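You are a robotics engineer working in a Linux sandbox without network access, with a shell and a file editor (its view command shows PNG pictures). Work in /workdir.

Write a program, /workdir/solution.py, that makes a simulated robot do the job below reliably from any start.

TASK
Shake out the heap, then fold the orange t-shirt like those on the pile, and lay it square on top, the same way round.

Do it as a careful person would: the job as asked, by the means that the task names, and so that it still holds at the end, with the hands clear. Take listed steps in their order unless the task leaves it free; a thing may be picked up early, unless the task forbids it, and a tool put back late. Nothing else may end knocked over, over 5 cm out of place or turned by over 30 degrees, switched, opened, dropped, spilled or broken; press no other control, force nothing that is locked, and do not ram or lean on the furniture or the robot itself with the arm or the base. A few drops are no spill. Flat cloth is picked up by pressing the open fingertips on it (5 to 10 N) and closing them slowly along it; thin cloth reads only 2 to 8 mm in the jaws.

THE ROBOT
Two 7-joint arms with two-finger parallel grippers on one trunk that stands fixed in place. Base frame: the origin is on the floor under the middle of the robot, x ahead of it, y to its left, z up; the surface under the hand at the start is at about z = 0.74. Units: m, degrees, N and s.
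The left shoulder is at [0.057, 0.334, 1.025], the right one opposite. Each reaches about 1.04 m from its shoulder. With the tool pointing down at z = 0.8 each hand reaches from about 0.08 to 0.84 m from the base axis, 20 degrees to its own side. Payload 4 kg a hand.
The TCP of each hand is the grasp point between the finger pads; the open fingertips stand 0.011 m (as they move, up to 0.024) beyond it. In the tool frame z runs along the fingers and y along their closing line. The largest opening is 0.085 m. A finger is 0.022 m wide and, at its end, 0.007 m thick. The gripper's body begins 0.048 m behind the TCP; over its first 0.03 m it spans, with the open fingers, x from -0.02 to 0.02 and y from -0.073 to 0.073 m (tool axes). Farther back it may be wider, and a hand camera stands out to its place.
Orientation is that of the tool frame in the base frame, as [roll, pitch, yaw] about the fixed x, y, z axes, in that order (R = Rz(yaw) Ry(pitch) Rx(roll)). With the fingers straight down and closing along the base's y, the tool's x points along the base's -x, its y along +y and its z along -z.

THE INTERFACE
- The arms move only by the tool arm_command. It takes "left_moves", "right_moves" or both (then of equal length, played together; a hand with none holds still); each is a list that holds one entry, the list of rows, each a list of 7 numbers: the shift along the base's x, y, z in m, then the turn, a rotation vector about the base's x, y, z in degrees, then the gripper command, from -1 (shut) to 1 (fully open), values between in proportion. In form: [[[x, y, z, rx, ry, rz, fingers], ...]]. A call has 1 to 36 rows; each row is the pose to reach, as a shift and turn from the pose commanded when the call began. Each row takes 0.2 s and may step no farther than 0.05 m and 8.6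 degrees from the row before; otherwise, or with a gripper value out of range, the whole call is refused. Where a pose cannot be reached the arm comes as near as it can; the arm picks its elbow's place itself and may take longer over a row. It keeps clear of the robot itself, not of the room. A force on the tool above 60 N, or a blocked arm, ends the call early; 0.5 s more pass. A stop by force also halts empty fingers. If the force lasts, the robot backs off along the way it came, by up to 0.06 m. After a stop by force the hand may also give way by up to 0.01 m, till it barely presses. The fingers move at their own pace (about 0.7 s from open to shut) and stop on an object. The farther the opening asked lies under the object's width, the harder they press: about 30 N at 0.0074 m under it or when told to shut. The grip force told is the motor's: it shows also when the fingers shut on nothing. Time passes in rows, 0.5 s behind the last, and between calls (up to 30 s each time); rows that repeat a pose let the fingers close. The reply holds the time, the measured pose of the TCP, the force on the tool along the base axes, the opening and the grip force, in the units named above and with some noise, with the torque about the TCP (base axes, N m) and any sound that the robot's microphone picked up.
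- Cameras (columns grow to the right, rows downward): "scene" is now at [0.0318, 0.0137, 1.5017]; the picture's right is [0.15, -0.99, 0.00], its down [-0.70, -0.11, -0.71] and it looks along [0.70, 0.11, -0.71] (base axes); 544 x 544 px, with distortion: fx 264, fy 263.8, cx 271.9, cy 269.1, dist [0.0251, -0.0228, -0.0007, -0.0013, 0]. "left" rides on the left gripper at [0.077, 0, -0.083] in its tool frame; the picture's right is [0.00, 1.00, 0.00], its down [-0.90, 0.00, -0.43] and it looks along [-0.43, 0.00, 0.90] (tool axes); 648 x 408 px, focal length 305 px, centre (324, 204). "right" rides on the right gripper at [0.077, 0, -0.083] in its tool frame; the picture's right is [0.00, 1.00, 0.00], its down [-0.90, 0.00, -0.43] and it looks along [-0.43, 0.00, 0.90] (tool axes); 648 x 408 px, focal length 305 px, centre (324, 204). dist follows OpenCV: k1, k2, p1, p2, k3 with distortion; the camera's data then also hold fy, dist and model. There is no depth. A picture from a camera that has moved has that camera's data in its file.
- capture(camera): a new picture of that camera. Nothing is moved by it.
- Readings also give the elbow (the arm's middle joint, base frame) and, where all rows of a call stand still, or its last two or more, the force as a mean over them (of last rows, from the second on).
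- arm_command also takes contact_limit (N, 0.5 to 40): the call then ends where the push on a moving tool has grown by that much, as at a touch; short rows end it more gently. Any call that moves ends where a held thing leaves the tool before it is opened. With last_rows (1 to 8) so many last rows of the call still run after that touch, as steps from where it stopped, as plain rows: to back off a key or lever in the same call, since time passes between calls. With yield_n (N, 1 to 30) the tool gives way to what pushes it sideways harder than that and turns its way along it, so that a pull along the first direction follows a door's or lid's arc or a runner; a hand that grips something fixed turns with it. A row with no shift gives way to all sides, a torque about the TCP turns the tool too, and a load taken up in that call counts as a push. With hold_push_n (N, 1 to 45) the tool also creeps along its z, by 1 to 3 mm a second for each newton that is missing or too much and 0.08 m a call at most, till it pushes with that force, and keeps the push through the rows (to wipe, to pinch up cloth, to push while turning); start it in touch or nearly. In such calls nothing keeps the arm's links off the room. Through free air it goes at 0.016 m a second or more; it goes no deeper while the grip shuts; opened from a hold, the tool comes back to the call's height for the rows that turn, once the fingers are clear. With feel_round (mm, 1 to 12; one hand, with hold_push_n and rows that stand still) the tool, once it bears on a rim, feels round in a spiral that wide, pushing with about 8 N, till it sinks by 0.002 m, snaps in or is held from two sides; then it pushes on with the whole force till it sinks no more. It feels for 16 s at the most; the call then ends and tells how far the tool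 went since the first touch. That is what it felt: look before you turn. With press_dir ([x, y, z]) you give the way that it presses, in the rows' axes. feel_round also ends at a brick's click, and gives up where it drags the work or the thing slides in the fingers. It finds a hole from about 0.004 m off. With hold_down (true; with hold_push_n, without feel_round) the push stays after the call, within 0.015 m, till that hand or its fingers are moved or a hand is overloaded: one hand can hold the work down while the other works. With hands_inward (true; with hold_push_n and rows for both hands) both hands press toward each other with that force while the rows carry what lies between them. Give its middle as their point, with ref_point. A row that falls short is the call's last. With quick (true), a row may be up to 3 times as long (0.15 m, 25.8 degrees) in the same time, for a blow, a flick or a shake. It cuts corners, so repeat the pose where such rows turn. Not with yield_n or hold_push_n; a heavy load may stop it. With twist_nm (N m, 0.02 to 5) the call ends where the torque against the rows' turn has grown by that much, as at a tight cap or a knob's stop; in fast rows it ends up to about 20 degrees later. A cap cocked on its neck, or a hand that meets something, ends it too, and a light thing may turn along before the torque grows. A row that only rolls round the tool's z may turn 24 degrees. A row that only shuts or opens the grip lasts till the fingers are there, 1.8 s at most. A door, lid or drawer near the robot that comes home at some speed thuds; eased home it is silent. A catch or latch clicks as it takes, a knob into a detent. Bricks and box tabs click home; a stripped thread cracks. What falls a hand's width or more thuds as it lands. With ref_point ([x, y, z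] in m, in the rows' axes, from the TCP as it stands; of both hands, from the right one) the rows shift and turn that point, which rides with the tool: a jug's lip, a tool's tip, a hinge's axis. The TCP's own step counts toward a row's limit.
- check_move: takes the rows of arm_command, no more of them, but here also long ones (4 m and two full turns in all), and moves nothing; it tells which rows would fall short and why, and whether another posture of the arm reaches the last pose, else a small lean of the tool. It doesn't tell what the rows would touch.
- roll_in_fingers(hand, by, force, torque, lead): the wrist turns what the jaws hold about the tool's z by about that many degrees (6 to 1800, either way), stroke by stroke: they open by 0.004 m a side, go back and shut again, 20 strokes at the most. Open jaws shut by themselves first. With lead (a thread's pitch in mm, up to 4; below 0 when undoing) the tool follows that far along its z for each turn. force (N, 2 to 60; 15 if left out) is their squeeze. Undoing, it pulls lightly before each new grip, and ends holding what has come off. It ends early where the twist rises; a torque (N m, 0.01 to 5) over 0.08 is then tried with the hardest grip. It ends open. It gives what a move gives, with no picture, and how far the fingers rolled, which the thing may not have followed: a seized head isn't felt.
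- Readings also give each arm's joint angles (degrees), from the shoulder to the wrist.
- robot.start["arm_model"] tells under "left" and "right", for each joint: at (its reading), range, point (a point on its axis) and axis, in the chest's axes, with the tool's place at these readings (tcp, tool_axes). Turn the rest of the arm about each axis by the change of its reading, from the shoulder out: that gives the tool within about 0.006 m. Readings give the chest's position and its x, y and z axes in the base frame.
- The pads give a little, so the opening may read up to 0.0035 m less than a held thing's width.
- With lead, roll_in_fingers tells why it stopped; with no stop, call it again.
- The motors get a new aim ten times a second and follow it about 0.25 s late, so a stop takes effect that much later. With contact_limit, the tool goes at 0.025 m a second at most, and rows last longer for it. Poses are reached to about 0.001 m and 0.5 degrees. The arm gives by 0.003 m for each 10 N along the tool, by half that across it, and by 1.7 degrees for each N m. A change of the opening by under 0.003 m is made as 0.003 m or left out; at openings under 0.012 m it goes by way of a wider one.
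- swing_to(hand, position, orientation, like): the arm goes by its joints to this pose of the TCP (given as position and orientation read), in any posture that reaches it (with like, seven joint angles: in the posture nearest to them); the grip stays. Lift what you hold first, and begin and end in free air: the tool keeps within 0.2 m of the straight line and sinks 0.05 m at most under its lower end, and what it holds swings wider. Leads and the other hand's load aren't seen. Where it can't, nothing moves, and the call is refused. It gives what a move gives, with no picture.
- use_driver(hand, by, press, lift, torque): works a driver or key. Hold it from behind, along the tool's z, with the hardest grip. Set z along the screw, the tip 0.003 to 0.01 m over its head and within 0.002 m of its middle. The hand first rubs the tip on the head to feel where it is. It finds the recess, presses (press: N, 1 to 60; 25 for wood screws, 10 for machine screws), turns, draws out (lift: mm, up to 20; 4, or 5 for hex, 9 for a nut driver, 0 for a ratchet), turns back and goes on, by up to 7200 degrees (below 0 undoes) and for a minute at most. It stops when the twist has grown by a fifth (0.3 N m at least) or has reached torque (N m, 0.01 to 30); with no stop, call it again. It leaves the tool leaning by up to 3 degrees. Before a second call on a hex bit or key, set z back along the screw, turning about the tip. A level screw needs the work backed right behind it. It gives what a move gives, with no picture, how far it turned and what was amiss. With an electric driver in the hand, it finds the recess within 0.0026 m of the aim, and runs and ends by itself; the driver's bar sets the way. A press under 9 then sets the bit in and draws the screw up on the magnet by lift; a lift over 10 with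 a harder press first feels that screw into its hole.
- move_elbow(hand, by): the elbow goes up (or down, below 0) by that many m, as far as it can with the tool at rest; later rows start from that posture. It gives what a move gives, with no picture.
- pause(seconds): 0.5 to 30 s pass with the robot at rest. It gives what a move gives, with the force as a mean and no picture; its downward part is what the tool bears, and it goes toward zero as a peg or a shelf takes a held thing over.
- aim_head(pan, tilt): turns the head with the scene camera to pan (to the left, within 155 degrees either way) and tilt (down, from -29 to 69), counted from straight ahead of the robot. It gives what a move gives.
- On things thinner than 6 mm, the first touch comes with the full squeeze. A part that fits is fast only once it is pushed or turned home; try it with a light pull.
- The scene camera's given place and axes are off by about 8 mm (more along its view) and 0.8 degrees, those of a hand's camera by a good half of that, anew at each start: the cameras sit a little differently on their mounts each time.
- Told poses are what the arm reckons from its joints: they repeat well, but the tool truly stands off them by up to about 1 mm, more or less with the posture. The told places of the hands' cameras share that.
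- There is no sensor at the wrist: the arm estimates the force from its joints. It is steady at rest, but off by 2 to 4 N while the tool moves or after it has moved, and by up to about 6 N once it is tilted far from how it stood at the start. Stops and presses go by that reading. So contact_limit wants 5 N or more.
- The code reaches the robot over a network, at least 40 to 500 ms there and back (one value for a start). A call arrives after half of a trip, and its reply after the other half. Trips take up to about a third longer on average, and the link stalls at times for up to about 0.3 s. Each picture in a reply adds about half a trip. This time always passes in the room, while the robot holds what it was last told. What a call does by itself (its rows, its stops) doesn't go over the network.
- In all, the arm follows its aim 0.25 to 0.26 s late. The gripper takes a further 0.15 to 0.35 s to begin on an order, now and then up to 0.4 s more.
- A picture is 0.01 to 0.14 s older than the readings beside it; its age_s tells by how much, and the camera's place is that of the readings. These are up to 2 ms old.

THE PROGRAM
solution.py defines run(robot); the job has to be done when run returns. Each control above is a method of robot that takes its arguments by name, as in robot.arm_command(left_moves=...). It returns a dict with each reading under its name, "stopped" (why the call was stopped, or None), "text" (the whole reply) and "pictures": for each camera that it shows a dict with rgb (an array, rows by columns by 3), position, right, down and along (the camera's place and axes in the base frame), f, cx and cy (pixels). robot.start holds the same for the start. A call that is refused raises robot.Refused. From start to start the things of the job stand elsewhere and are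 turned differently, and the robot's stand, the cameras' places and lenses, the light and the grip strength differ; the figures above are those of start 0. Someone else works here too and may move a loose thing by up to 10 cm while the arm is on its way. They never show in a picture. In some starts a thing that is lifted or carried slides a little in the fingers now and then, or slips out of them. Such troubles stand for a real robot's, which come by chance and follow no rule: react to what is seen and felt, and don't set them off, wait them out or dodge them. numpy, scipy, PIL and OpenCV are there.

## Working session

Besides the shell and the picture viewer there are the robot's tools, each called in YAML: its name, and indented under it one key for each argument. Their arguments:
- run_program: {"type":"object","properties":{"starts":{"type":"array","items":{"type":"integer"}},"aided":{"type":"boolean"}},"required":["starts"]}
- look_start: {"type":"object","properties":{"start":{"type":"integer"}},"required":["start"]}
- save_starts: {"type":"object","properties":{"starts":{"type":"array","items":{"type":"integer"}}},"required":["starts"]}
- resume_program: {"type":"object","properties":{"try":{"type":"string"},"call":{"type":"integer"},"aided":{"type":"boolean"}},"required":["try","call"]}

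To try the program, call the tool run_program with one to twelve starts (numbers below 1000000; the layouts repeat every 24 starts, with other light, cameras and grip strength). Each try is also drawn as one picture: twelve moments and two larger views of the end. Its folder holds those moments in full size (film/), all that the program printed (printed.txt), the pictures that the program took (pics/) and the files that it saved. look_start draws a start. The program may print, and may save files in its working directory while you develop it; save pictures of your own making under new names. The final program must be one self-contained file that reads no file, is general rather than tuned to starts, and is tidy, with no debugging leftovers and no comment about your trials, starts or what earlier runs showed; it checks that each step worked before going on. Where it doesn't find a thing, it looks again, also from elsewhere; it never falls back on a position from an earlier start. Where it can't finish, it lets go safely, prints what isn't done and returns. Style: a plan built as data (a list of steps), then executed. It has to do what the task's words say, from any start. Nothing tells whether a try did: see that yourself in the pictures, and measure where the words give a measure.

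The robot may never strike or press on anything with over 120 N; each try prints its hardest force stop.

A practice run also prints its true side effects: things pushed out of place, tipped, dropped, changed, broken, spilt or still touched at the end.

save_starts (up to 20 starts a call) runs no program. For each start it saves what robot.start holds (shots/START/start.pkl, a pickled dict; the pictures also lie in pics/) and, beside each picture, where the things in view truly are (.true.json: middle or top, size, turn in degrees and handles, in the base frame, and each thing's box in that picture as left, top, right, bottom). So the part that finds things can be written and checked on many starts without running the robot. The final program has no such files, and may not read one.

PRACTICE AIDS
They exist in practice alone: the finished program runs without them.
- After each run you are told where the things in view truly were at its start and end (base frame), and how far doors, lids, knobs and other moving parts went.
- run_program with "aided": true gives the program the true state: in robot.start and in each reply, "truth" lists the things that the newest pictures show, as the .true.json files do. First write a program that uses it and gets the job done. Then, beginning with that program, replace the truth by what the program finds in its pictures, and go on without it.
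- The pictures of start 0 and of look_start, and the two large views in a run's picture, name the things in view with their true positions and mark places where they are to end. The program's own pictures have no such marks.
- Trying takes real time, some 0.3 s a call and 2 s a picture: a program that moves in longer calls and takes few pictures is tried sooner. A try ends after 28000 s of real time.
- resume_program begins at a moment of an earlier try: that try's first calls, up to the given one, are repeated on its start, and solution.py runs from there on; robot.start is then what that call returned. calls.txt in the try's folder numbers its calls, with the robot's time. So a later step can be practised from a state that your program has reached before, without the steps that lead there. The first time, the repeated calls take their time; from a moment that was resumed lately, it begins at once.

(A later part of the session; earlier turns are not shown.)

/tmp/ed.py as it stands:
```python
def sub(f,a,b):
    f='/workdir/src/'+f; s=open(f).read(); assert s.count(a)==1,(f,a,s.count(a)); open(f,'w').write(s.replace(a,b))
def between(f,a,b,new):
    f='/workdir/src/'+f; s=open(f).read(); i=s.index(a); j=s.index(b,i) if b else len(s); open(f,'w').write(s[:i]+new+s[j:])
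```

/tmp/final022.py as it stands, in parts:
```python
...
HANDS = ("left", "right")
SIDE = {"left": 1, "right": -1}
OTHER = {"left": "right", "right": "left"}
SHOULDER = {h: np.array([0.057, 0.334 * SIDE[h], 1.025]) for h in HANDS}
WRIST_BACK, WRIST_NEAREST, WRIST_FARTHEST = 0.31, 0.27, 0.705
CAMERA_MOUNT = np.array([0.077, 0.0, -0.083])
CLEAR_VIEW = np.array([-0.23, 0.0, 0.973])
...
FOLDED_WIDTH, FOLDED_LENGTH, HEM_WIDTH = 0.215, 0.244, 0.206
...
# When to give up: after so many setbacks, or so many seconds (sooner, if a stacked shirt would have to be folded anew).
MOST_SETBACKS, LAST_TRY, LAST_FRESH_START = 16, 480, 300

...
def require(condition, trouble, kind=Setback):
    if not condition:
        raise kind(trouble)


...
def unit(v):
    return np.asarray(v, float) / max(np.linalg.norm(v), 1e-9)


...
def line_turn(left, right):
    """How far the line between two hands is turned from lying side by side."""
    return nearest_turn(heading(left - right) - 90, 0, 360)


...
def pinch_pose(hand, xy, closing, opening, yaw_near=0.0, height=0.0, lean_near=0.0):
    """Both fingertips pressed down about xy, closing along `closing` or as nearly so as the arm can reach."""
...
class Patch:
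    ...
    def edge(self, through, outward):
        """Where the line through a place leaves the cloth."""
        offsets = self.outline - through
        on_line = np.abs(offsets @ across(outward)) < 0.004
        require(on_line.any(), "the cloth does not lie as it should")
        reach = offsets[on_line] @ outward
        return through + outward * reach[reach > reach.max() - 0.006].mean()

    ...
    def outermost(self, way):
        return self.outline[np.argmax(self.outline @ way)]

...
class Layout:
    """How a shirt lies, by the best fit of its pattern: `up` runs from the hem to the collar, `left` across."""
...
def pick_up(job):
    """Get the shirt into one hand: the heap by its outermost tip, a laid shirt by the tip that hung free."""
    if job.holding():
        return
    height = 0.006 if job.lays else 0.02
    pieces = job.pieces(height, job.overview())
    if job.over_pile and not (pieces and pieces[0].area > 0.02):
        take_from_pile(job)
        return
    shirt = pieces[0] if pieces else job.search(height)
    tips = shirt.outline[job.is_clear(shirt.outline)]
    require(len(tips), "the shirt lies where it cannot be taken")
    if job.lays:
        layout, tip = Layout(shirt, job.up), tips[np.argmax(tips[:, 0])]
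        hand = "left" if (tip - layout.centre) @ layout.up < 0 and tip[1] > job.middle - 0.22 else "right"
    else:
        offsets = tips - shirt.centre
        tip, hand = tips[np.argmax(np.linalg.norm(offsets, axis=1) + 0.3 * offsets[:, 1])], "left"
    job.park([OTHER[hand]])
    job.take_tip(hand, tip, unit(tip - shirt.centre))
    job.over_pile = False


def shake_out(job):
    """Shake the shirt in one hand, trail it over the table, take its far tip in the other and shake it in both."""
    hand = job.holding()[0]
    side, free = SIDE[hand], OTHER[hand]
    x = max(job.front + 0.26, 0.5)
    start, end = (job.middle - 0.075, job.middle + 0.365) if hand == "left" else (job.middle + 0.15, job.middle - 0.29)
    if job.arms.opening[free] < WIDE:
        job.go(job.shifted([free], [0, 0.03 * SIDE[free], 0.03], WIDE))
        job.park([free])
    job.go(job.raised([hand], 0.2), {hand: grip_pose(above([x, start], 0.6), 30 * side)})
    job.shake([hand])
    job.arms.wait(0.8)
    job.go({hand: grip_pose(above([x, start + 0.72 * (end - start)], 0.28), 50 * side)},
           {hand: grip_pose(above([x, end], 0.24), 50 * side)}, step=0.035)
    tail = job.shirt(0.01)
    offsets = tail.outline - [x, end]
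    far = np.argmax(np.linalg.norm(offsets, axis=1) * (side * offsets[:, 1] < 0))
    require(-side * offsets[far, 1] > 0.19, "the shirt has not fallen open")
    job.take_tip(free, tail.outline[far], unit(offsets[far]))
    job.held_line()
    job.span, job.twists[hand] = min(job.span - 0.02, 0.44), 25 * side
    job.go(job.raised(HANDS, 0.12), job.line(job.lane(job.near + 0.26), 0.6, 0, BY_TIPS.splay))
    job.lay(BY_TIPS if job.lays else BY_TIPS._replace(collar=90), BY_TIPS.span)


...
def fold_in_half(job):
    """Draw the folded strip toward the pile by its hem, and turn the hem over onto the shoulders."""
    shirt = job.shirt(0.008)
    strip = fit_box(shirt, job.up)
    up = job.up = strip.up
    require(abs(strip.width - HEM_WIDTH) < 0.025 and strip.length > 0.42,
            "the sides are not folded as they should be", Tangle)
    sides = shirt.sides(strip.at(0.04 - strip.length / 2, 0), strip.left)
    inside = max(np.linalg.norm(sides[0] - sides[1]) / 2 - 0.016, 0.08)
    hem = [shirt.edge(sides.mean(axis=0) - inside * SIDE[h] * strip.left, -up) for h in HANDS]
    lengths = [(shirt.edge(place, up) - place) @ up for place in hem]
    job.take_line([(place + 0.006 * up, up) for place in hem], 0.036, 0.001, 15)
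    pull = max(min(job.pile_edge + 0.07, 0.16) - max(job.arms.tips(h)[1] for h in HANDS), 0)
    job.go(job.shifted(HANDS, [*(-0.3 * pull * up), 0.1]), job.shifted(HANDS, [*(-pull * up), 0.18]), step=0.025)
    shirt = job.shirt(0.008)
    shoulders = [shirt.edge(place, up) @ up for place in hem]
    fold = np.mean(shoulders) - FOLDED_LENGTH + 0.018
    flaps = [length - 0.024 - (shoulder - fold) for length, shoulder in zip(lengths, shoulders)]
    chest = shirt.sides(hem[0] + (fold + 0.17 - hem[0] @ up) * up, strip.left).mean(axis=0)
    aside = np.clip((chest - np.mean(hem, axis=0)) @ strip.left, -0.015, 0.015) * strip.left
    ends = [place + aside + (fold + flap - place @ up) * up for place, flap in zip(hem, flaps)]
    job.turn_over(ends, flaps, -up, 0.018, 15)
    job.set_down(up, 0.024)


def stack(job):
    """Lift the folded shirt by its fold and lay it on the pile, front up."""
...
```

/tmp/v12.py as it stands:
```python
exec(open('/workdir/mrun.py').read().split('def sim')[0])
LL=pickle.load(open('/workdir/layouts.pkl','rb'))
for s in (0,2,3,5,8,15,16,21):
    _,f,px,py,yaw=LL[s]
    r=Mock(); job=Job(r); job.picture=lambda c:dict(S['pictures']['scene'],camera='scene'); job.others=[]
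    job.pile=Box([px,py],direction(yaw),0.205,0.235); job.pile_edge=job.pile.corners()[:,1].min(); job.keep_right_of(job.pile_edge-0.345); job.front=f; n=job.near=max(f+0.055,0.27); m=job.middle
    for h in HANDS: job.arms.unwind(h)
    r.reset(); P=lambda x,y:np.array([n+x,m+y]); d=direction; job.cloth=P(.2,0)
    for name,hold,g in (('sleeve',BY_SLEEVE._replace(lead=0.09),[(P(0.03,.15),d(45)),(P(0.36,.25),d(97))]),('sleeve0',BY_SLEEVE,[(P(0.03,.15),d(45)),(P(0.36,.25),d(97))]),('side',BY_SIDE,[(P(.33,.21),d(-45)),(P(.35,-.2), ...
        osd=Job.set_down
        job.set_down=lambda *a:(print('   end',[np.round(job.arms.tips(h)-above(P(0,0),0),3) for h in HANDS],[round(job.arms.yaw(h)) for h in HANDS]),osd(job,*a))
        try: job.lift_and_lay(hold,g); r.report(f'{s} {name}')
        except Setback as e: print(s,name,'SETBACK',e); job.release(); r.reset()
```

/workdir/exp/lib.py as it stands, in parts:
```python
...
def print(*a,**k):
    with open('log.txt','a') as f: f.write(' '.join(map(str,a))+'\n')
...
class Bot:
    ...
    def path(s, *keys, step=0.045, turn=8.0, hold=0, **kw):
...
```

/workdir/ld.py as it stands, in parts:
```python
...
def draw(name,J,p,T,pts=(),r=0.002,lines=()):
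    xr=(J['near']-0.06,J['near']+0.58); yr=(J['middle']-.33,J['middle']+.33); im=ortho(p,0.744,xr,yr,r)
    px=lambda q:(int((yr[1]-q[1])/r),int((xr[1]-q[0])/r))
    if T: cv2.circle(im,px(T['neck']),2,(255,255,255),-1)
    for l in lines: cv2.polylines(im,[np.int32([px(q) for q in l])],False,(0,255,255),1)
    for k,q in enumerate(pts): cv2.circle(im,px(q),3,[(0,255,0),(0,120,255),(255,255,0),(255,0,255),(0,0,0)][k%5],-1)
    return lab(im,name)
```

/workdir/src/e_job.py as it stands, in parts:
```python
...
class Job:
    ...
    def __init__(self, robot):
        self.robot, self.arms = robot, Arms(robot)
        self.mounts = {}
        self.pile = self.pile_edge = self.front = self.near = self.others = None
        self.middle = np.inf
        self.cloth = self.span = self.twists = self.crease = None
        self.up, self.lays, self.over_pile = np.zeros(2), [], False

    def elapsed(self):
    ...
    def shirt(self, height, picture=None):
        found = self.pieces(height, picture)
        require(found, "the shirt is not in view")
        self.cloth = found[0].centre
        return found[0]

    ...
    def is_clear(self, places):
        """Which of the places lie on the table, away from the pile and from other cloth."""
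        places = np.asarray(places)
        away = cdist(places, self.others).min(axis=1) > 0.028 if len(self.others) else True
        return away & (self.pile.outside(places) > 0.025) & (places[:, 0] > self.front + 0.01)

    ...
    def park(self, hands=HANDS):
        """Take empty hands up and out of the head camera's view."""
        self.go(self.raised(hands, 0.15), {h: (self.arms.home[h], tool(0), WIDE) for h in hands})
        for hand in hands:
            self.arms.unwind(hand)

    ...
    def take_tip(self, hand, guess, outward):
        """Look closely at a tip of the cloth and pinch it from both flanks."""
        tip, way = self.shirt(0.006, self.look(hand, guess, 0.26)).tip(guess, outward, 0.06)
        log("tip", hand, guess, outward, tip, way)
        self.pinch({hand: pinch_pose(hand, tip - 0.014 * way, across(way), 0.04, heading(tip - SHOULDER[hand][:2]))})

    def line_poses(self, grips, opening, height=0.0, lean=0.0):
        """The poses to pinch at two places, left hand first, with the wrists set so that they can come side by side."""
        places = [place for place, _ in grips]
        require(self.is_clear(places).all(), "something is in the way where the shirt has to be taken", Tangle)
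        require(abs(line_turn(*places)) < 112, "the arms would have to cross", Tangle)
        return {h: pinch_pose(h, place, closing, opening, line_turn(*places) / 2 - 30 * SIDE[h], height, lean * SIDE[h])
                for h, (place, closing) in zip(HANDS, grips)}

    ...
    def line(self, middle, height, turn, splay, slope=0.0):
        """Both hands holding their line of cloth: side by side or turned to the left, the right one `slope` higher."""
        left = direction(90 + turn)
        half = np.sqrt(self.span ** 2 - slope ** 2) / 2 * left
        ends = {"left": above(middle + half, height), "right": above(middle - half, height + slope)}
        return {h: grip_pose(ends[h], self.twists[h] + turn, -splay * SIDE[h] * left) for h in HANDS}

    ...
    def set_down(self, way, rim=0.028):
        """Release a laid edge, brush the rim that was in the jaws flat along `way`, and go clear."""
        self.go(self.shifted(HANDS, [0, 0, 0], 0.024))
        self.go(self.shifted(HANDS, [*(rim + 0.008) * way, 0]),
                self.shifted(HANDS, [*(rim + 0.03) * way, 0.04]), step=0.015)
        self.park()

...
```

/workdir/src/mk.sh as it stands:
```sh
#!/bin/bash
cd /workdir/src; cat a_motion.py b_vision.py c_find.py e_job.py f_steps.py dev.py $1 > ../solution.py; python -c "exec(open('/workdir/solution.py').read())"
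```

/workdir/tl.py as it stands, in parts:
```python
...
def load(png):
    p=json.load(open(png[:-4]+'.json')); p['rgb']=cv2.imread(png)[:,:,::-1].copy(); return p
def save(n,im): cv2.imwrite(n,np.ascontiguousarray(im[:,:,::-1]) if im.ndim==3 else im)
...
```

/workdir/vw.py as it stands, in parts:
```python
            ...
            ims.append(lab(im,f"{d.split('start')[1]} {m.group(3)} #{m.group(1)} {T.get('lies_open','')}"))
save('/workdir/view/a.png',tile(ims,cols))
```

```bash
cd /workdir; cat > /tmp/e24.py <<'EOF'
exec(open('/tmp/ed.py').read())
sub('a_motion.py','16, 480, 300','16, 1000, 620')
sub('a_motion.py','''WRIST_BACK, WRIST_NEAREST, WRIST_FARTHEST = 0.31, 0.27, 0.705
''','''WRIST_BACK, WRIST_NEAREST, WRIST_FARTHEST, TABLE_REACH = 0.31, 0.27, 0.705, 0.84
''')
sub('e_job.py','''        self.up, self.lays, self.over_pile = np.zeros(2), [], False
''','''        self.up, self.lays, self.missed, self.over_pile = np.zeros(2), [], [], False
''')
sub('e_job.py','''        require(abs(line_turn(*places)) < 112, "the arms would have to cross", Tangle)
        return {h: pinch_pose(h, place, closing, opening, line_turn(*places) / 2 - 30 * SIDE[h], height, lean * SIDE[h])
''','''        turn, overreach = line_turn(*places), max(-places[0][1], places[1][1])
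        require(abs(turn) < (112 if overreach < 0.3 else 55), "the arms would be in each other's way", Tangle)
        return {h: pinch_pose(h, place, closing, opening, turn / 2 - 30 * SIDE[h], height, lean * SIDE[h])
''')
between('f_steps.py','    tips = shirt.outline[job.is_clear(shirt.outline)]','def shake_out','''    reach = {hand: np.linalg.norm(shirt.outline - SHOULDER[hand][:2], axis=1) < TABLE_REACH for hand in HANDS}
    free = job.is_clear(shirt.outline) & (reach["left"] | reach["right"])
    for place in job.missed[-2:]:
        free &= np.linalg.norm(shirt.outline - place, axis=1) > 0.06
    require(free.any(), "the shirt lies where it cannot be taken")
    offsets = shirt.outline - shirt.centre
    merit = offsets[:, 0] if job.lays else np.linalg.norm(offsets, axis=1) + 0.3 * offsets[:, 1]
    best = np.argmax(np.where(free, merit, -np.inf))
    tip, hand = shirt.outline[best], "left"
    if job.lays:
        layout = Layout(shirt, job.up)
        hand = "left" if (tip - layout.centre) @ layout.up < 0 and tip[1] > job.middle - 0.22 else "right"
    hand = hand if reach[hand][best] else OTHER[hand]
    job.missed.append(tip)
    job.park([OTHER[hand]])
    job.take_tip(hand, tip, unit(offsets[best]))
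    job.missed, job.over_pile = [], False


''')
sub('f_steps.py','FOLDED_LENGTH + 0.018','FOLDED_LENGTH + 0.013')
sub('f_steps.py','''    job.set_down(up, 0.024)
''','''    job.set_down(up, 0.024)
    front = (shirt.outermost(up) - job.shirt(0.012).edge(chest, -up)) @ up
    require(front > FOLDED_LENGTH - 0.026, "the hem has been folded too far", Tangle)
''')
EOF
python /tmp/e24.py; python src/final.py; diff /tmp/final022.py solution.py
cat > /tmp/rv3.py <<'EOF'
s=open('/tmp/rv.py').read().replace("got.append((line,draw(","print(line.split(' [')[0], ' '.join(out)[8:]); 0 and ((line,draw(").replace("save('/workdir/view/a.png'","0 and save('/workdir/view/a.png'")
exec(s)
EOF
(python /tmp/rv3.py /tmp/R22.pkl 51,55,63,71,74,78,81,83,89,90,93 None 0.003 > /tmp/o22.txt & python /tmp/rv3.py /tmp/R21.pkl 48,49,51,52,53,55,58,60,63,64,67,71 None 0.003 > /tmp/o21.txt; wait)
for f in /tmp/o21.txt /tmp/o22.txt; do echo $f; awk '{ if (NF>9 && (p=="SIDE"||p=="SLV")) print p, $1,$3,$4,$6,"|",$(NF-4),$(NF-3),$(NF-2),$(NF-1),$NF; p=$6}' $f | sort -s -k1,1; done
```

```text
1146 lines
24c24
< WRIST_BACK, WRIST_NEAREST, WRIST_FARTHEST = 0.31, 0.27, 0.705
---
> WRIST_BACK, WRIST_NEAREST, WRIST_FARTHEST, TABLE_REACH = 0.31, 0.27, 0.705, 0.84
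50c50
< MOST_SETBACKS, LAST_TRY, LAST_FRESH_START = 16, 480, 300
---
> MOST_SETBACKS, LAST_TRY, LAST_FRESH_START = 16, 1000, 620
665c665
<         self.up, self.lays, self.over_pile = np.zeros(2), [], False
---
>         self.up, self.lays, self.missed, self.over_pile = np.zeros(2), [], [], False
807,808c807,809
<         require(abs(line_turn(*places)) < 112, "the arms would have to cross", Tangle)
<         return {h: pinch_pose(h, place, closing, opening, line_turn(*places) / 2 - 30 * SIDE[h], height, lean * SIDE[h])
---
>         turn, overreach = line_turn(*places), max(-places[0][1], places[1][1])
>         require(abs(turn) < (112 if overreach < 0.3 else 55), "the arms would be in each other's way", Tangle)
>         return {h: pinch_pose(h, place, closing, opening, turn / 2 - 30 * SIDE[h], height, lean * SIDE[h])
954,955c955,963
<     tips = shirt.outline[job.is_clear(shirt.outline)]
<     require(len(tips), "the shirt lies where it cannot be taken")
---
>     reach = {hand: np.linalg.norm(shirt.outline - SHOULDER[hand][:2], axis=1) < TABLE_REACH for hand in HANDS}
>     free = job.is_clear(shirt.outline) & (reach["left"] | reach["right"])
>     for place in job.missed[-2:]:
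>         free &= np.linalg.norm(shirt.outline - place, axis=1) > 0.06
>     require(free.any(), "the shirt lies where it cannot be taken")
>     offsets = shirt.outline - shirt.centre
>     merit = offsets[:, 0] if job.lays else np.linalg.norm(offsets, axis=1) + 0.3 * offsets[:, 1]
>     best = np.argmax(np.where(free, merit, -np.inf))
>     tip, hand = shirt.outline[best], "left"
957c965
<         layout, tip = Layout(shirt, job.up), tips[np.argmax(tips[:, 0])]
---
>         layout = Layout(shirt, job.up)
959,961c967,968
<     else:
<         offsets = tips - shirt.centre
<         tip, hand = tips[np.argmax(np.linalg.norm(offsets, axis=1) + 0.3 * offsets[:, 1])], "left"
---
>     hand = hand if reach[hand][best] else OTHER[hand]
>     job.missed.append(tip)
963,964c970,971
<     job.take_tip(hand, tip, unit(tip - shirt.centre))
<     job.over_pile = False
---
>     job.take_tip(hand, tip, unit(offsets[best]))
>     job.missed, job.over_pile = [], False
1050c1057
<     fold = np.mean(shoulders) - FOLDED_LENGTH + 0.018
---
>     fold = np.mean(shoulders) - FOLDED_LENGTH + 0.013
1056a1064,1065
>     front = (shirt.outermost(up) - job.shirt(0.012).edge(chest, -up)) @ up
>     require(front > FOLDED_LENGTH - 0.026, "the hem has been folded too far", Tangle)
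/tmp/o21.txt
SIDE 48#96 a0.157 up-78 CREASE | 0.010 0.468 0.158 0.151 0.140
SIDE 49#140 a0.169 up-90 CREASE | 0.002 0.489 0.176 0.169 0.152
SIDE 51#223 a0.129 up-72 SIDE | 0.018 0.418 0.194 0.178 0.142
SIDE 51#463 a0.134 up-72 SIDE | 0.010 0.424 0.183 0.173 0.142
SIDE 52#83 a0.166 up-90 CREASE | 0.008 0.470 0.194 0.179 0.148
SIDE 55#416 a0.158 up-84 CREASE | 0.005 0.481 0.172 0.160 0.149
SIDE 58#83 a0.161 up-78 CREASE | 0.002 0.469 0.197 0.182 0.144
SIDE 60#118 a0.161 up-90 CREASE | 0.002 0.474 0.170 0.149 0.141
SIDE 63#132 a0.153 up-84 SIDE | 0.005 0.475 0.123 0.121 0.136
SIDE 63#154 a0.154 up-84 CREASE | 0.006 0.476 0.140 0.129 0.136
SIDE 63#244 a0.158 up-84 CREASE | 0.009 0.462 0.135 0.142 0.130
SIDE 63#392 a0.153 up-84 CREASE | 0.006 0.475 0.151 0.143 0.135
SIDE 63#414 a0.155 up-84 CREASE | 0.008 0.470 0.120 0.121 0.128
SIDE 64#106 a0.164 up-84 CREASE | 0.002 0.479 0.181 0.162 0.139
SIDE 71#207 a0.149 up-78 CREASE | 0.001 0.459 0.184 0.171 0.136
SLV 48#72 a0.168 up-66 SIDE | 0.004 0.442 0.173 0.167 0.148
SLV 49#118 a0.166 up-78 SIDE | 0.001 0.462 0.209 0.190 0.159
SLV 51#96 a0.151 up-72 SIDE | 0.019 0.362 0.206 0.169 0.149
SLV 53#96 a0.174 up-78 CREASE | 0.005 0.479 0.160 0.163 0.157
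SLV 55#394 a0.168 up-66 SIDE | 0.002 0.450 0.213 0.192 0.150
SLV 60#96 a0.165 up-66 SIDE | 0.009 0.471 0.179 0.170 0.156
SLV 64#84 a0.175 up-72 SIDE | 0.001 0.470 0.193 0.181 0.147
SLV 67#165 a0.173 up-78 CREASE | 0.001 0.467 0.188 0.180 0.153
/tmp/o22.txt
SIDE 51#105 a0.173 up-84 CREASE | 0.006 0.457 0.200 0.177 0.143
SIDE 55#133 a0.168 up-84 CREASE | 0.008 0.480 0.139 0.135 0.136
SIDE 74#83 a0.177 up-84 CREASE | 0.002 0.476 0.192 0.175 0.144
SIDE 78#129 a0.163 up-84 CREASE | 0.005 0.471 0.184 0.161 0.137
SIDE 81#84 a0.173 up-84 CREASE | 0.005 0.468 0.198 0.182 0.145
SIDE 83#83 a0.166 up-84 SIDE | 0.008 0.483 0.157 0.145 0.141
SIDE 89#107 a0.160 up-78 SIDE | 0.003 0.481 0.135 0.128 0.141
SIDE 89#130 a0.159 up-78 SIDE | 0.004 0.479 0.137 0.117 0.141
SIDE 93#83 a0.174 up-84 CREASE | 0.005 0.473 0.190 0.174 0.142
SLV 55#107 a0.164 up-84 CREASE | 0.007 0.453 0.202 0.178 0.147
SLV 63#96 a0.174 up-84 CREASE | 0.003 0.474 0.166 0.173 0.154
SLV 71#96 a0.171 up-84 CREASE | 0.004 0.484 0.175 0.177 0.161
SLV 78#106 a0.160 up-78 SIDE | 0.006 0.412 0.210 0.179 0.104
SLV 89#84 a0.144 up-72 SIDE | 0.019 0.404 0.221 0.175 0.147
SLV 90#109 a0.174 up-78 CREASE | 0.002 0.470 0.197 0.183 0.160
```

```bash
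cd /workdir; cat > /tmp/t30.py <<'EOF'
import sys,pickle; sys.path.insert(0,'/workdir')
from tl import load
def env(f):
    ns={}; exec(open(f).read(),ns); return ns
new,old=env('/workdir/solution.py'),env('/tmp/final022.py'); np=new['np']
class Stop(Exception): pass
def mk(ns,J,files):
    job=ns['Job'].__new__(ns['Job']); b=J['pile']; it=iter(files)
    job.__dict__.update(others=J['others'],front=J['front'],near=J['near'],middle=J['middle'],pile_edge=J['pile_edge'],pile=ns['Box'](b['centre'],b['up'],b['width'],b['length']),lays=[],missed=[],over_pile=False,up=ns['direction'](-90))
    def pic(*a):
        p=dict(load(next(it)),camera='scene',arm_points=[])
        for k in('position','right','down','along'): p[k]=np.array(p[k])
        return ns['remounted'](p,J['mounts']['scene'])
    job.picture=job.overview=pic; job.holding=lambda:[]; job.park=lambda *a:None
    return job
for pk in sys.argv[1:]:
  for name,(J,M) in pickle.load(open(pk,'rb')).items():
    picks=[i for i,m in enumerate(M[:-1]) if m['kind'] in('laid','again') and M[i+1]['kind']=='hand' and i<len(M)-3][:4]; row=[]
    for i in picks:
        res=[]
        for ns in (old,new):
            job=mk(ns,J,[M[i]['file']]); job.lays=[1]*(i>0); job.take_tip=lambda h,t,o:res.append((h,np.round(t,2).tolist(),round(float(np.linalg.norm(t-ns['SHOULDER'][h][:2])),2)))
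            ns['pick_up'](job)
        row.append(f"same {res[1][0][0]} {res[1][2]}" if res[0]==res[1] else f"DIFF {res}")
    if M[-1]['kind']=='hand':
        job=mk(new,J,[m['file'] for m in M[-5:-2]]); job.take_line=job.go=job.turn_over=job.set_down=job.shifted=lambda *a,**k:None
        job.arms=type('A',(),{'tips':lambda s,h:np.zeros(3)})()
        try: new['fold_in_half'](job); row.append('half ok')
        except new['Setback'] as e: row.append(str(e))
    print(name,row)
EOF
python /tmp/t30.py /tmp/R21.pkl & python /tmp/t30.py /tmp/R22.pkl; wait; python /tmp/rv.py /tmp/R22.pkl 90 0,2 0.003; python /tmp/v12.py | grep -c "err  0"
```

```text
022_start51 ['same l 0.46', 'half ok']
022_start55 ['same l 0.68', 'same r 0.66', 'half ok']
022_start63 ['same l 0.55', 'same r 0.53', 'half ok']
022_start71 ['same l 0.51', 'same r 0.48', 'the hem has been folded too far']
022_start74 ['same l 0.62', 'half ok']
022_start78 ['same l 0.54', 'same r 0.62', 'half ok']
022_start81 ['same l 0.44', 'half ok']
022_start83 ['same l 0.57', 'half ok']
022_start85 ['same l 0.58', 'same r 0.48', 'same r 0.48', 'same r 0.48']
022_start89 ['same l 0.67', 'half ok']
022_start90 ['same l 0.46', 'same r 0.63', 'half ok']
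022_start93 ['same l 0.55', 'half ok']
021_start48 ['same l 0.55', 'half ok']
021_start49 ['same l 0.55', 'same l 0.82', 'half ok']
021_start51 ['same l 0.46', 'same r 0.56', 'same l 0.64', 'same r 0.65']
021_start52 ['same l 0.54', 'half ok']
021_start53 ['same l 0.35', 'same r 0.54', 'half ok']
021_start55 ['same l 0.68', 'same r 0.73', 'same r 0.69', 'same l 0.75', 'half ok']
021_start58 ['same l 0.6', 'half ok']
021_start60 ['same l 0.48', 'same r 0.52', 'half ok']
021_start63 ['same l 0.56', 'same l 0.66', 'same l 0.67', 'same l 0.72']
021_start64 ['same l 0.59', 'half ok']
021_start67 ['same l 0.64', 'same r 0.64', 'same r 0.76', 'half ok']
021_start71 ['same l 0.51', 'same r 0.54', 'half ok']
90#57 160s a0.114 up96 - T  ['HEM'] 
90#64 182s a0.114 up96 - T  ['HEM'] 
24
```

```bash
cd /workdir; cat > /tmp/t31.py <<'EOF'
import sys; sys.argv=sys.argv[:1]; exec(open('/tmp/t30.py').read())
J,M=pickle.load(open('/tmp/R22.pkl','rb'))['022_start85']
print([(m['call'],m['kind'],m['file'].split('_')[-1][:1]) for m in M[:28]])
for i in range(3,26):
    if M[i+1]['kind']!='hand' or M[i]['kind'] not in('laid','again'): continue
    for up in (90,):
      for ns in (old,new):
        job=mk(ns,J,[M[i]['file']]); job.lays=[1]; job.up=ns['direction'](up)
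        def take(h,t,o):
            try: ns['pinch_pose'](h,t-0.014*o,ns['across'](o),0.04,ns['heading'](t-ns['SHOULDER'][h][:2])); r='ok'
            except ns['Setback'] as e: r=str(e)
            print(M[i]['call'],'new' if ns is new else 'old',h,np.round(t,3),round(float(np.linalg.norm(t-ns['SHOULDER'][h][:2])),3),np.round(o,2),r,'| real camera',M[i+1]['file'].split('_')[-1])
        job.take_tip=take; ns['pick_up'](job)
EOF
python /tmp/t31.py
```

```text
[(27, 'again', 's'), (30, 'hand', 'l'), (37, 'trail', 's'), (39, 'hand', 'r'), (51, 'laid', 's'), (52, 'again', 's'), (55, 'hand', 'l'), (60, 'laid', 's'), (63, 'hand', 'l'), (68, 'laid', 's'), (71, 'hand', 'l'), (76, 'laid', 's'), (79, 'hand', 'l'), (84, 'laid', 's'), (87, 'hand', 'l'), (92, 'laid', 's'), (95, 'hand', 'l'), (100, 'laid', 's'), (103, 'hand', 'l'), (108, 'laid', 's'), (111, 'hand', 'l'), (116, 'laid', 's'), (119, 'hand', 'l'), (124, 'laid', 's'), (127, 'hand', 'r'), (134, 'trail', 's'), (136, 'hand', 'l'), (147, 'laid', 's')]
52 old left [ 0.526 -0.44 ] 0.905 [ 0.49 -0.87] ok | real camera left.png
52 new right [ 0.526 -0.44 ] 0.481 [ 0.49 -0.87] ok | real camera left.png
60 old left [ 0.526 -0.44 ] 0.905 [ 0.49 -0.87] ok | real camera left.png
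60 new right [ 0.526 -0.44 ] 0.481 [ 0.49 -0.87] ok | real camera left.png
68 old left [ 0.526 -0.44 ] 0.905 [ 0.49 -0.87] ok | real camera left.png
68 new right [ 0.526 -0.44 ] 0.481 [ 0.49 -0.87] ok | real camera left.png
76 old left [ 0.526 -0.44 ] 0.905 [ 0.49 -0.87] ok | real camera left.png
76 new right [ 0.526 -0.44 ] 0.481 [ 0.49 -0.87] ok | real camera left.png
84 old left [ 0.526 -0.44 ] 0.905 [ 0.49 -0.87] ok | real camera left.png
84 new right [ 0.526 -0.44 ] 0.481 [ 0.49 -0.87] ok | real camera left.png
92 old left [ 0.526 -0.44 ] 0.905 [ 0.49 -0.87] ok | real camera left.png
92 new right [ 0.526 -0.44 ] 0.481 [ 0.49 -0.87] ok | real camera left.png
100 old right [ 0.526 -0.44 ] 0.481 [ 0.49 -0.87] ok | real camera left.png
100 new right [ 0.526 -0.44 ] 0.481 [ 0.49 -0.87] ok | real camera left.png
108 old left [ 0.526 -0.44 ] 0.905 [ 0.49 -0.87] ok | real camera left.png
108 new right [ 0.526 -0.44 ] 0.481 [ 0.49 -0.87] ok | real camera left.png
116 old left [ 0.526 -0.44 ] 0.905 [ 0.49 -0.87] ok | real camera left.png
116 new right [ 0.526 -0.44 ] 0.481 [ 0.49 -0.87] ok | real camera left.png
124 old left [ 0.526 -0.44 ] 0.905 [ 0.49 -0.87] ok | real camera right.png
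124 new right [ 0.526 -0.44 ] 0.481 [ 0.49 -0.87] ok | real camera right.png
```

```bash
cd /workdir; cat src/b_vision.py; sed -n '/^def pick_up/,/^def shake_out/p;/^def run/,$p' solution.py; grep -nE "log\(|note\(|snap\(|truth|open\(|budget" solution.py; cp solution.py /tmp/final023.py; cp -r src /tmp/src023
```

```text
# ----------------------------------------------------------------- cameras

def project(picture, points):
    offset = np.asarray(points, float) - picture["position"]
    depth = np.maximum(offset @ picture["along"], 1e-3)
    x, y = offset @ picture["right"] / depth, offset @ picture["down"] / depth
    if picture.get("dist") is not None:
        k1, k2, p1, p2, k3 = picture["dist"]
        r2 = np.minimum(x * x + y * y, 2.5)
        radial = 1 + r2 * (k1 + r2 * (k2 + r2 * k3))
        x, y = (x * radial + 2 * p1 * x * y + p2 * (r2 + 2 * x * x),
                y * radial + p1 * (r2 + 2 * y * y) + 2 * p2 * x * y)
    return np.stack([picture["cx"] + picture["f"] * x,
                     picture["cy"] + picture.get("fy", picture["f"]) * y], axis=-1)


def camera_axes(picture):
    return np.array([picture["right"], picture["down"], picture["along"]], float).T


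def remounted(picture, mount):
    """The picture with its camera shifted and turned by `mount`, given in the camera's axes."""
    axes = camera_axes(picture)
    right, down, along = (axes @ Rotation.from_rotvec(mount[3:]).as_matrix()).T
    return dict(picture, position=picture["position"] + axes @ mount[:3], right=right, down=down, along=along)


def unobstructed(picture):
    """The part of a picture that the robot's own fingers and arms leave free."""
    rows, columns = picture["rgb"].shape[:2]
    free = np.full((rows, columns), 255, np.uint8)
    if picture["camera"] in HANDS:
        finger = np.array([[0, 360], [75, 330], [165, 232], [242, 232], [242, 320], [200, 408], [0, 408]])
        for outline in (finger, finger * [-1, 1] + [columns, 0]):
            cv2.fillPoly(free, [outline], 0)
    for joint in picture.get("arm_points", ()):
        depth = (joint - picture["position"]) @ picture["along"]
        if depth > 0.08:
            cv2.circle(free, np.int32(project(picture, joint)).tolist(), int(0.05 * picture["f"] / depth), 0, -1)
    return free


class Sheet:
    """A picture redrawn on a plane, with the first axis along the rows and the second along the columns."""

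    def __init__(self, picture, origin, first, second, size, cell=0.002):
        self.origin, self.cell = np.asarray(origin, float), cell
        self.basis = np.array([first, second], float)
        grid = np.mgrid[:int(size[0] / cell), :int(size[1] / cell)].transpose(1, 2, 0)
        self.places = self.origin + cell * grid @ self.basis
        pixels = project(picture, self.places).astype(np.float32)
        self.rgb = cv2.remap(picture["rgb"], pixels, None, cv2.INTER_CUBIC)
        self.seen = cv2.remap(unobstructed(picture), pixels, None, cv2.INTER_NEAREST) > 0

    def place(self, pixels):
        """Base-frame places of (column, row) pixels."""
        return self.origin + self.cell * np.asarray(pixels, float)[..., ::-1] @ self.basis


def top_view(picture, height=0.004, cell=0.002):
    return Sheet(picture, [1.05, 0.7, TABLE + height], [-1, 0, 0], [0, -1, 0], (0.95, 1.5), cell)


def features(picture):
    """Features of the table top, as sight lines in the camera's axes, and their descriptors."""
    sheet = top_view(picture, 0.03, 0.0015)
    grey = cv2.cvtColor(sheet.rgb, cv2.COLOR_RGB2GRAY)
    grey = cv2.convertScaleAbs(grey, alpha=128 / max(grey[sheet.seen].mean(), 1))
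    points, codes = cv2.SIFT_create(1200, contrastThreshold=0.012).detectAndCompute(
        cv2.GaussianBlur(grey, (0, 0), 0.8), cv2.erode(sheet.seen.astype(np.uint8), np.ones((15, 15))))
    places = sheet.place(np.array([p.pt for p in points]).reshape(-1, 2) - 0.25)
    rays = (places - picture["position"]) @ camera_axes(picture)
    return rays / np.linalg.norm(rays, axis=1, keepdims=True), codes, places


def fit_mounts(pictures):
    """How the cameras truly sit on their mounts: the sight lines to matched features have to meet."""
    names = sorted({p["camera"] for p in pictures})
    found = [features(p) for p in pictures]
    pairs = []
    for i, (rays_i, codes_i, places_i) in enumerate(found):
        for j, (rays_j, codes_j, places_j) in enumerate(found[:i]):
            apart = np.linalg.norm(np.subtract(pictures[i]["position"], pictures[j]["position"]))
            if apart > 0.06 and min(len(rays_i), len(rays_j)) >= 2:
                near = (cdist(places_i, places_j) < 0.06).astype(np.uint8)
                matches = cv2.BFMatcher().knnMatch(codes_i, codes_j, k=2, mask=near)
                kept = [m[0] for m in matches if len(m) == 2 and m[0].distance < min(0.65 * m[1].distance, 260)]
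                pairs.append((i, j, rays_i[[m.queryIdx for m in kept]], rays_j[[m.trainIdx for m in kept]]))

    def misses(values):
        cameras = [remounted(p, values.reshape(-1, 6)[names.index(p["camera"])]) for p in pictures]
        out = [np.zeros(0)]
        for i, j, rays_i, rays_j in pairs:
            a, b = rays_i @ camera_axes(cameras[i]).T, rays_j @ camera_axes(cameras[j]).T
            base = unit(cameras[j]["position"] - cameras[i]["position"])
            na, nb = np.cross(base, a), np.cross(base, b)
            out.append(np.sum(na * b, axis=1) / np.sqrt(np.sum(na * na + nb * nb, axis=1)) * pictures[i]["f"])
        return np.concatenate(out)

    spread = np.concatenate([np.repeat([0.005, 0.008], 3) * (1 if n in HANDS else 1.7) for n in names])
    values = np.zeros(len(spread))
    for limit in (16.0, 3.0, 1.2):
        good = np.abs(misses(values)) < limit
        values = least_squares(lambda v: np.concatenate([misses(v)[good], 0.4 * v / spread]), values,
                               x_scale=spread, loss="soft_l1", f_scale=0.5).x
    return dict(zip(names, values.reshape(-1, 6))), int(good.sum())

def pick_up(job):
    """Get the shirt into one hand: the heap by its outermost tip, a laid shirt by the tip that hung free."""
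    if job.holding():
        return
    height = 0.006 if job.lays else 0.02
    pieces = job.pieces(height, job.overview())
    if job.over_pile and not (pieces and pieces[0].area > 0.02):
        take_from_pile(job)
        return
    shirt = pieces[0] if pieces else job.search(height)
    reach = {hand: np.linalg.norm(shirt.outline - SHOULDER[hand][:2], axis=1) < TABLE_REACH for hand in HANDS}
    free = job.is_clear(shirt.outline) & (reach["left"] | reach["right"])
    for place in job.missed[-2:]:
        free &= np.linalg.norm(shirt.outline - place, axis=1) > 0.06
    require(free.any(), "the shirt lies where it cannot be taken")
    offsets = shirt.outline - shirt.centre
    merit = offsets[:, 0] if job.lays else np.linalg.norm(offsets, axis=1) + 0.3 * offsets[:, 1]
    best = np.argmax(np.where(free, merit, -np.inf))
    tip, hand = shirt.outline[best], "left"
    if job.lays:
        layout = Layout(shirt, job.up)
        hand = "left" if (tip - layout.centre) @ layout.up < 0 and tip[1] > job.middle - 0.22 else "right"
    hand = hand if reach[hand][best] else OTHER[hand]
    job.missed.append(tip)
    job.park([OTHER[hand]])
    job.take_tip(hand, tip, unit(offsets[best]))
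    job.missed, job.over_pile = [], False


def shake_out(job):
def run(robot):
    job = Job(robot)
    steps = [step for step, _ in PLAN]
    index, trouble = 0, None
    for _ in range(MOST_SETBACKS):
        try:
            if trouble and not (isinstance(trouble, Tangle) and len(job.holding()) == 1):
                job.release()
            while index < len(steps):
                steps[index](job)
                index += 1
            print("Done: the shirt lies folded on the pile.")
            return
        except (Setback, ValueError, robot.Refused) as error:
            print(f"Setback at '{title(steps[index])}': {error}.")
            afresh, trouble = isinstance(error, Tangle) or str(error) == str(trouble), error
            if job.elapsed() > (LAST_FRESH_START if steps[index] is inspect else LAST_TRY):
                break
            index = min(index, steps.index(pick_up if afresh else PLAN[index][1]))
    with suppress(Setback, robot.Refused):
        job.release()
    print(f"Not done: {', '.join(title(step) for step in steps[index:])} ({trouble}).")
648:    light = np.log(cv2.blur(sheet.rgb.astype(np.float32), (9, 1)) + 10)
```

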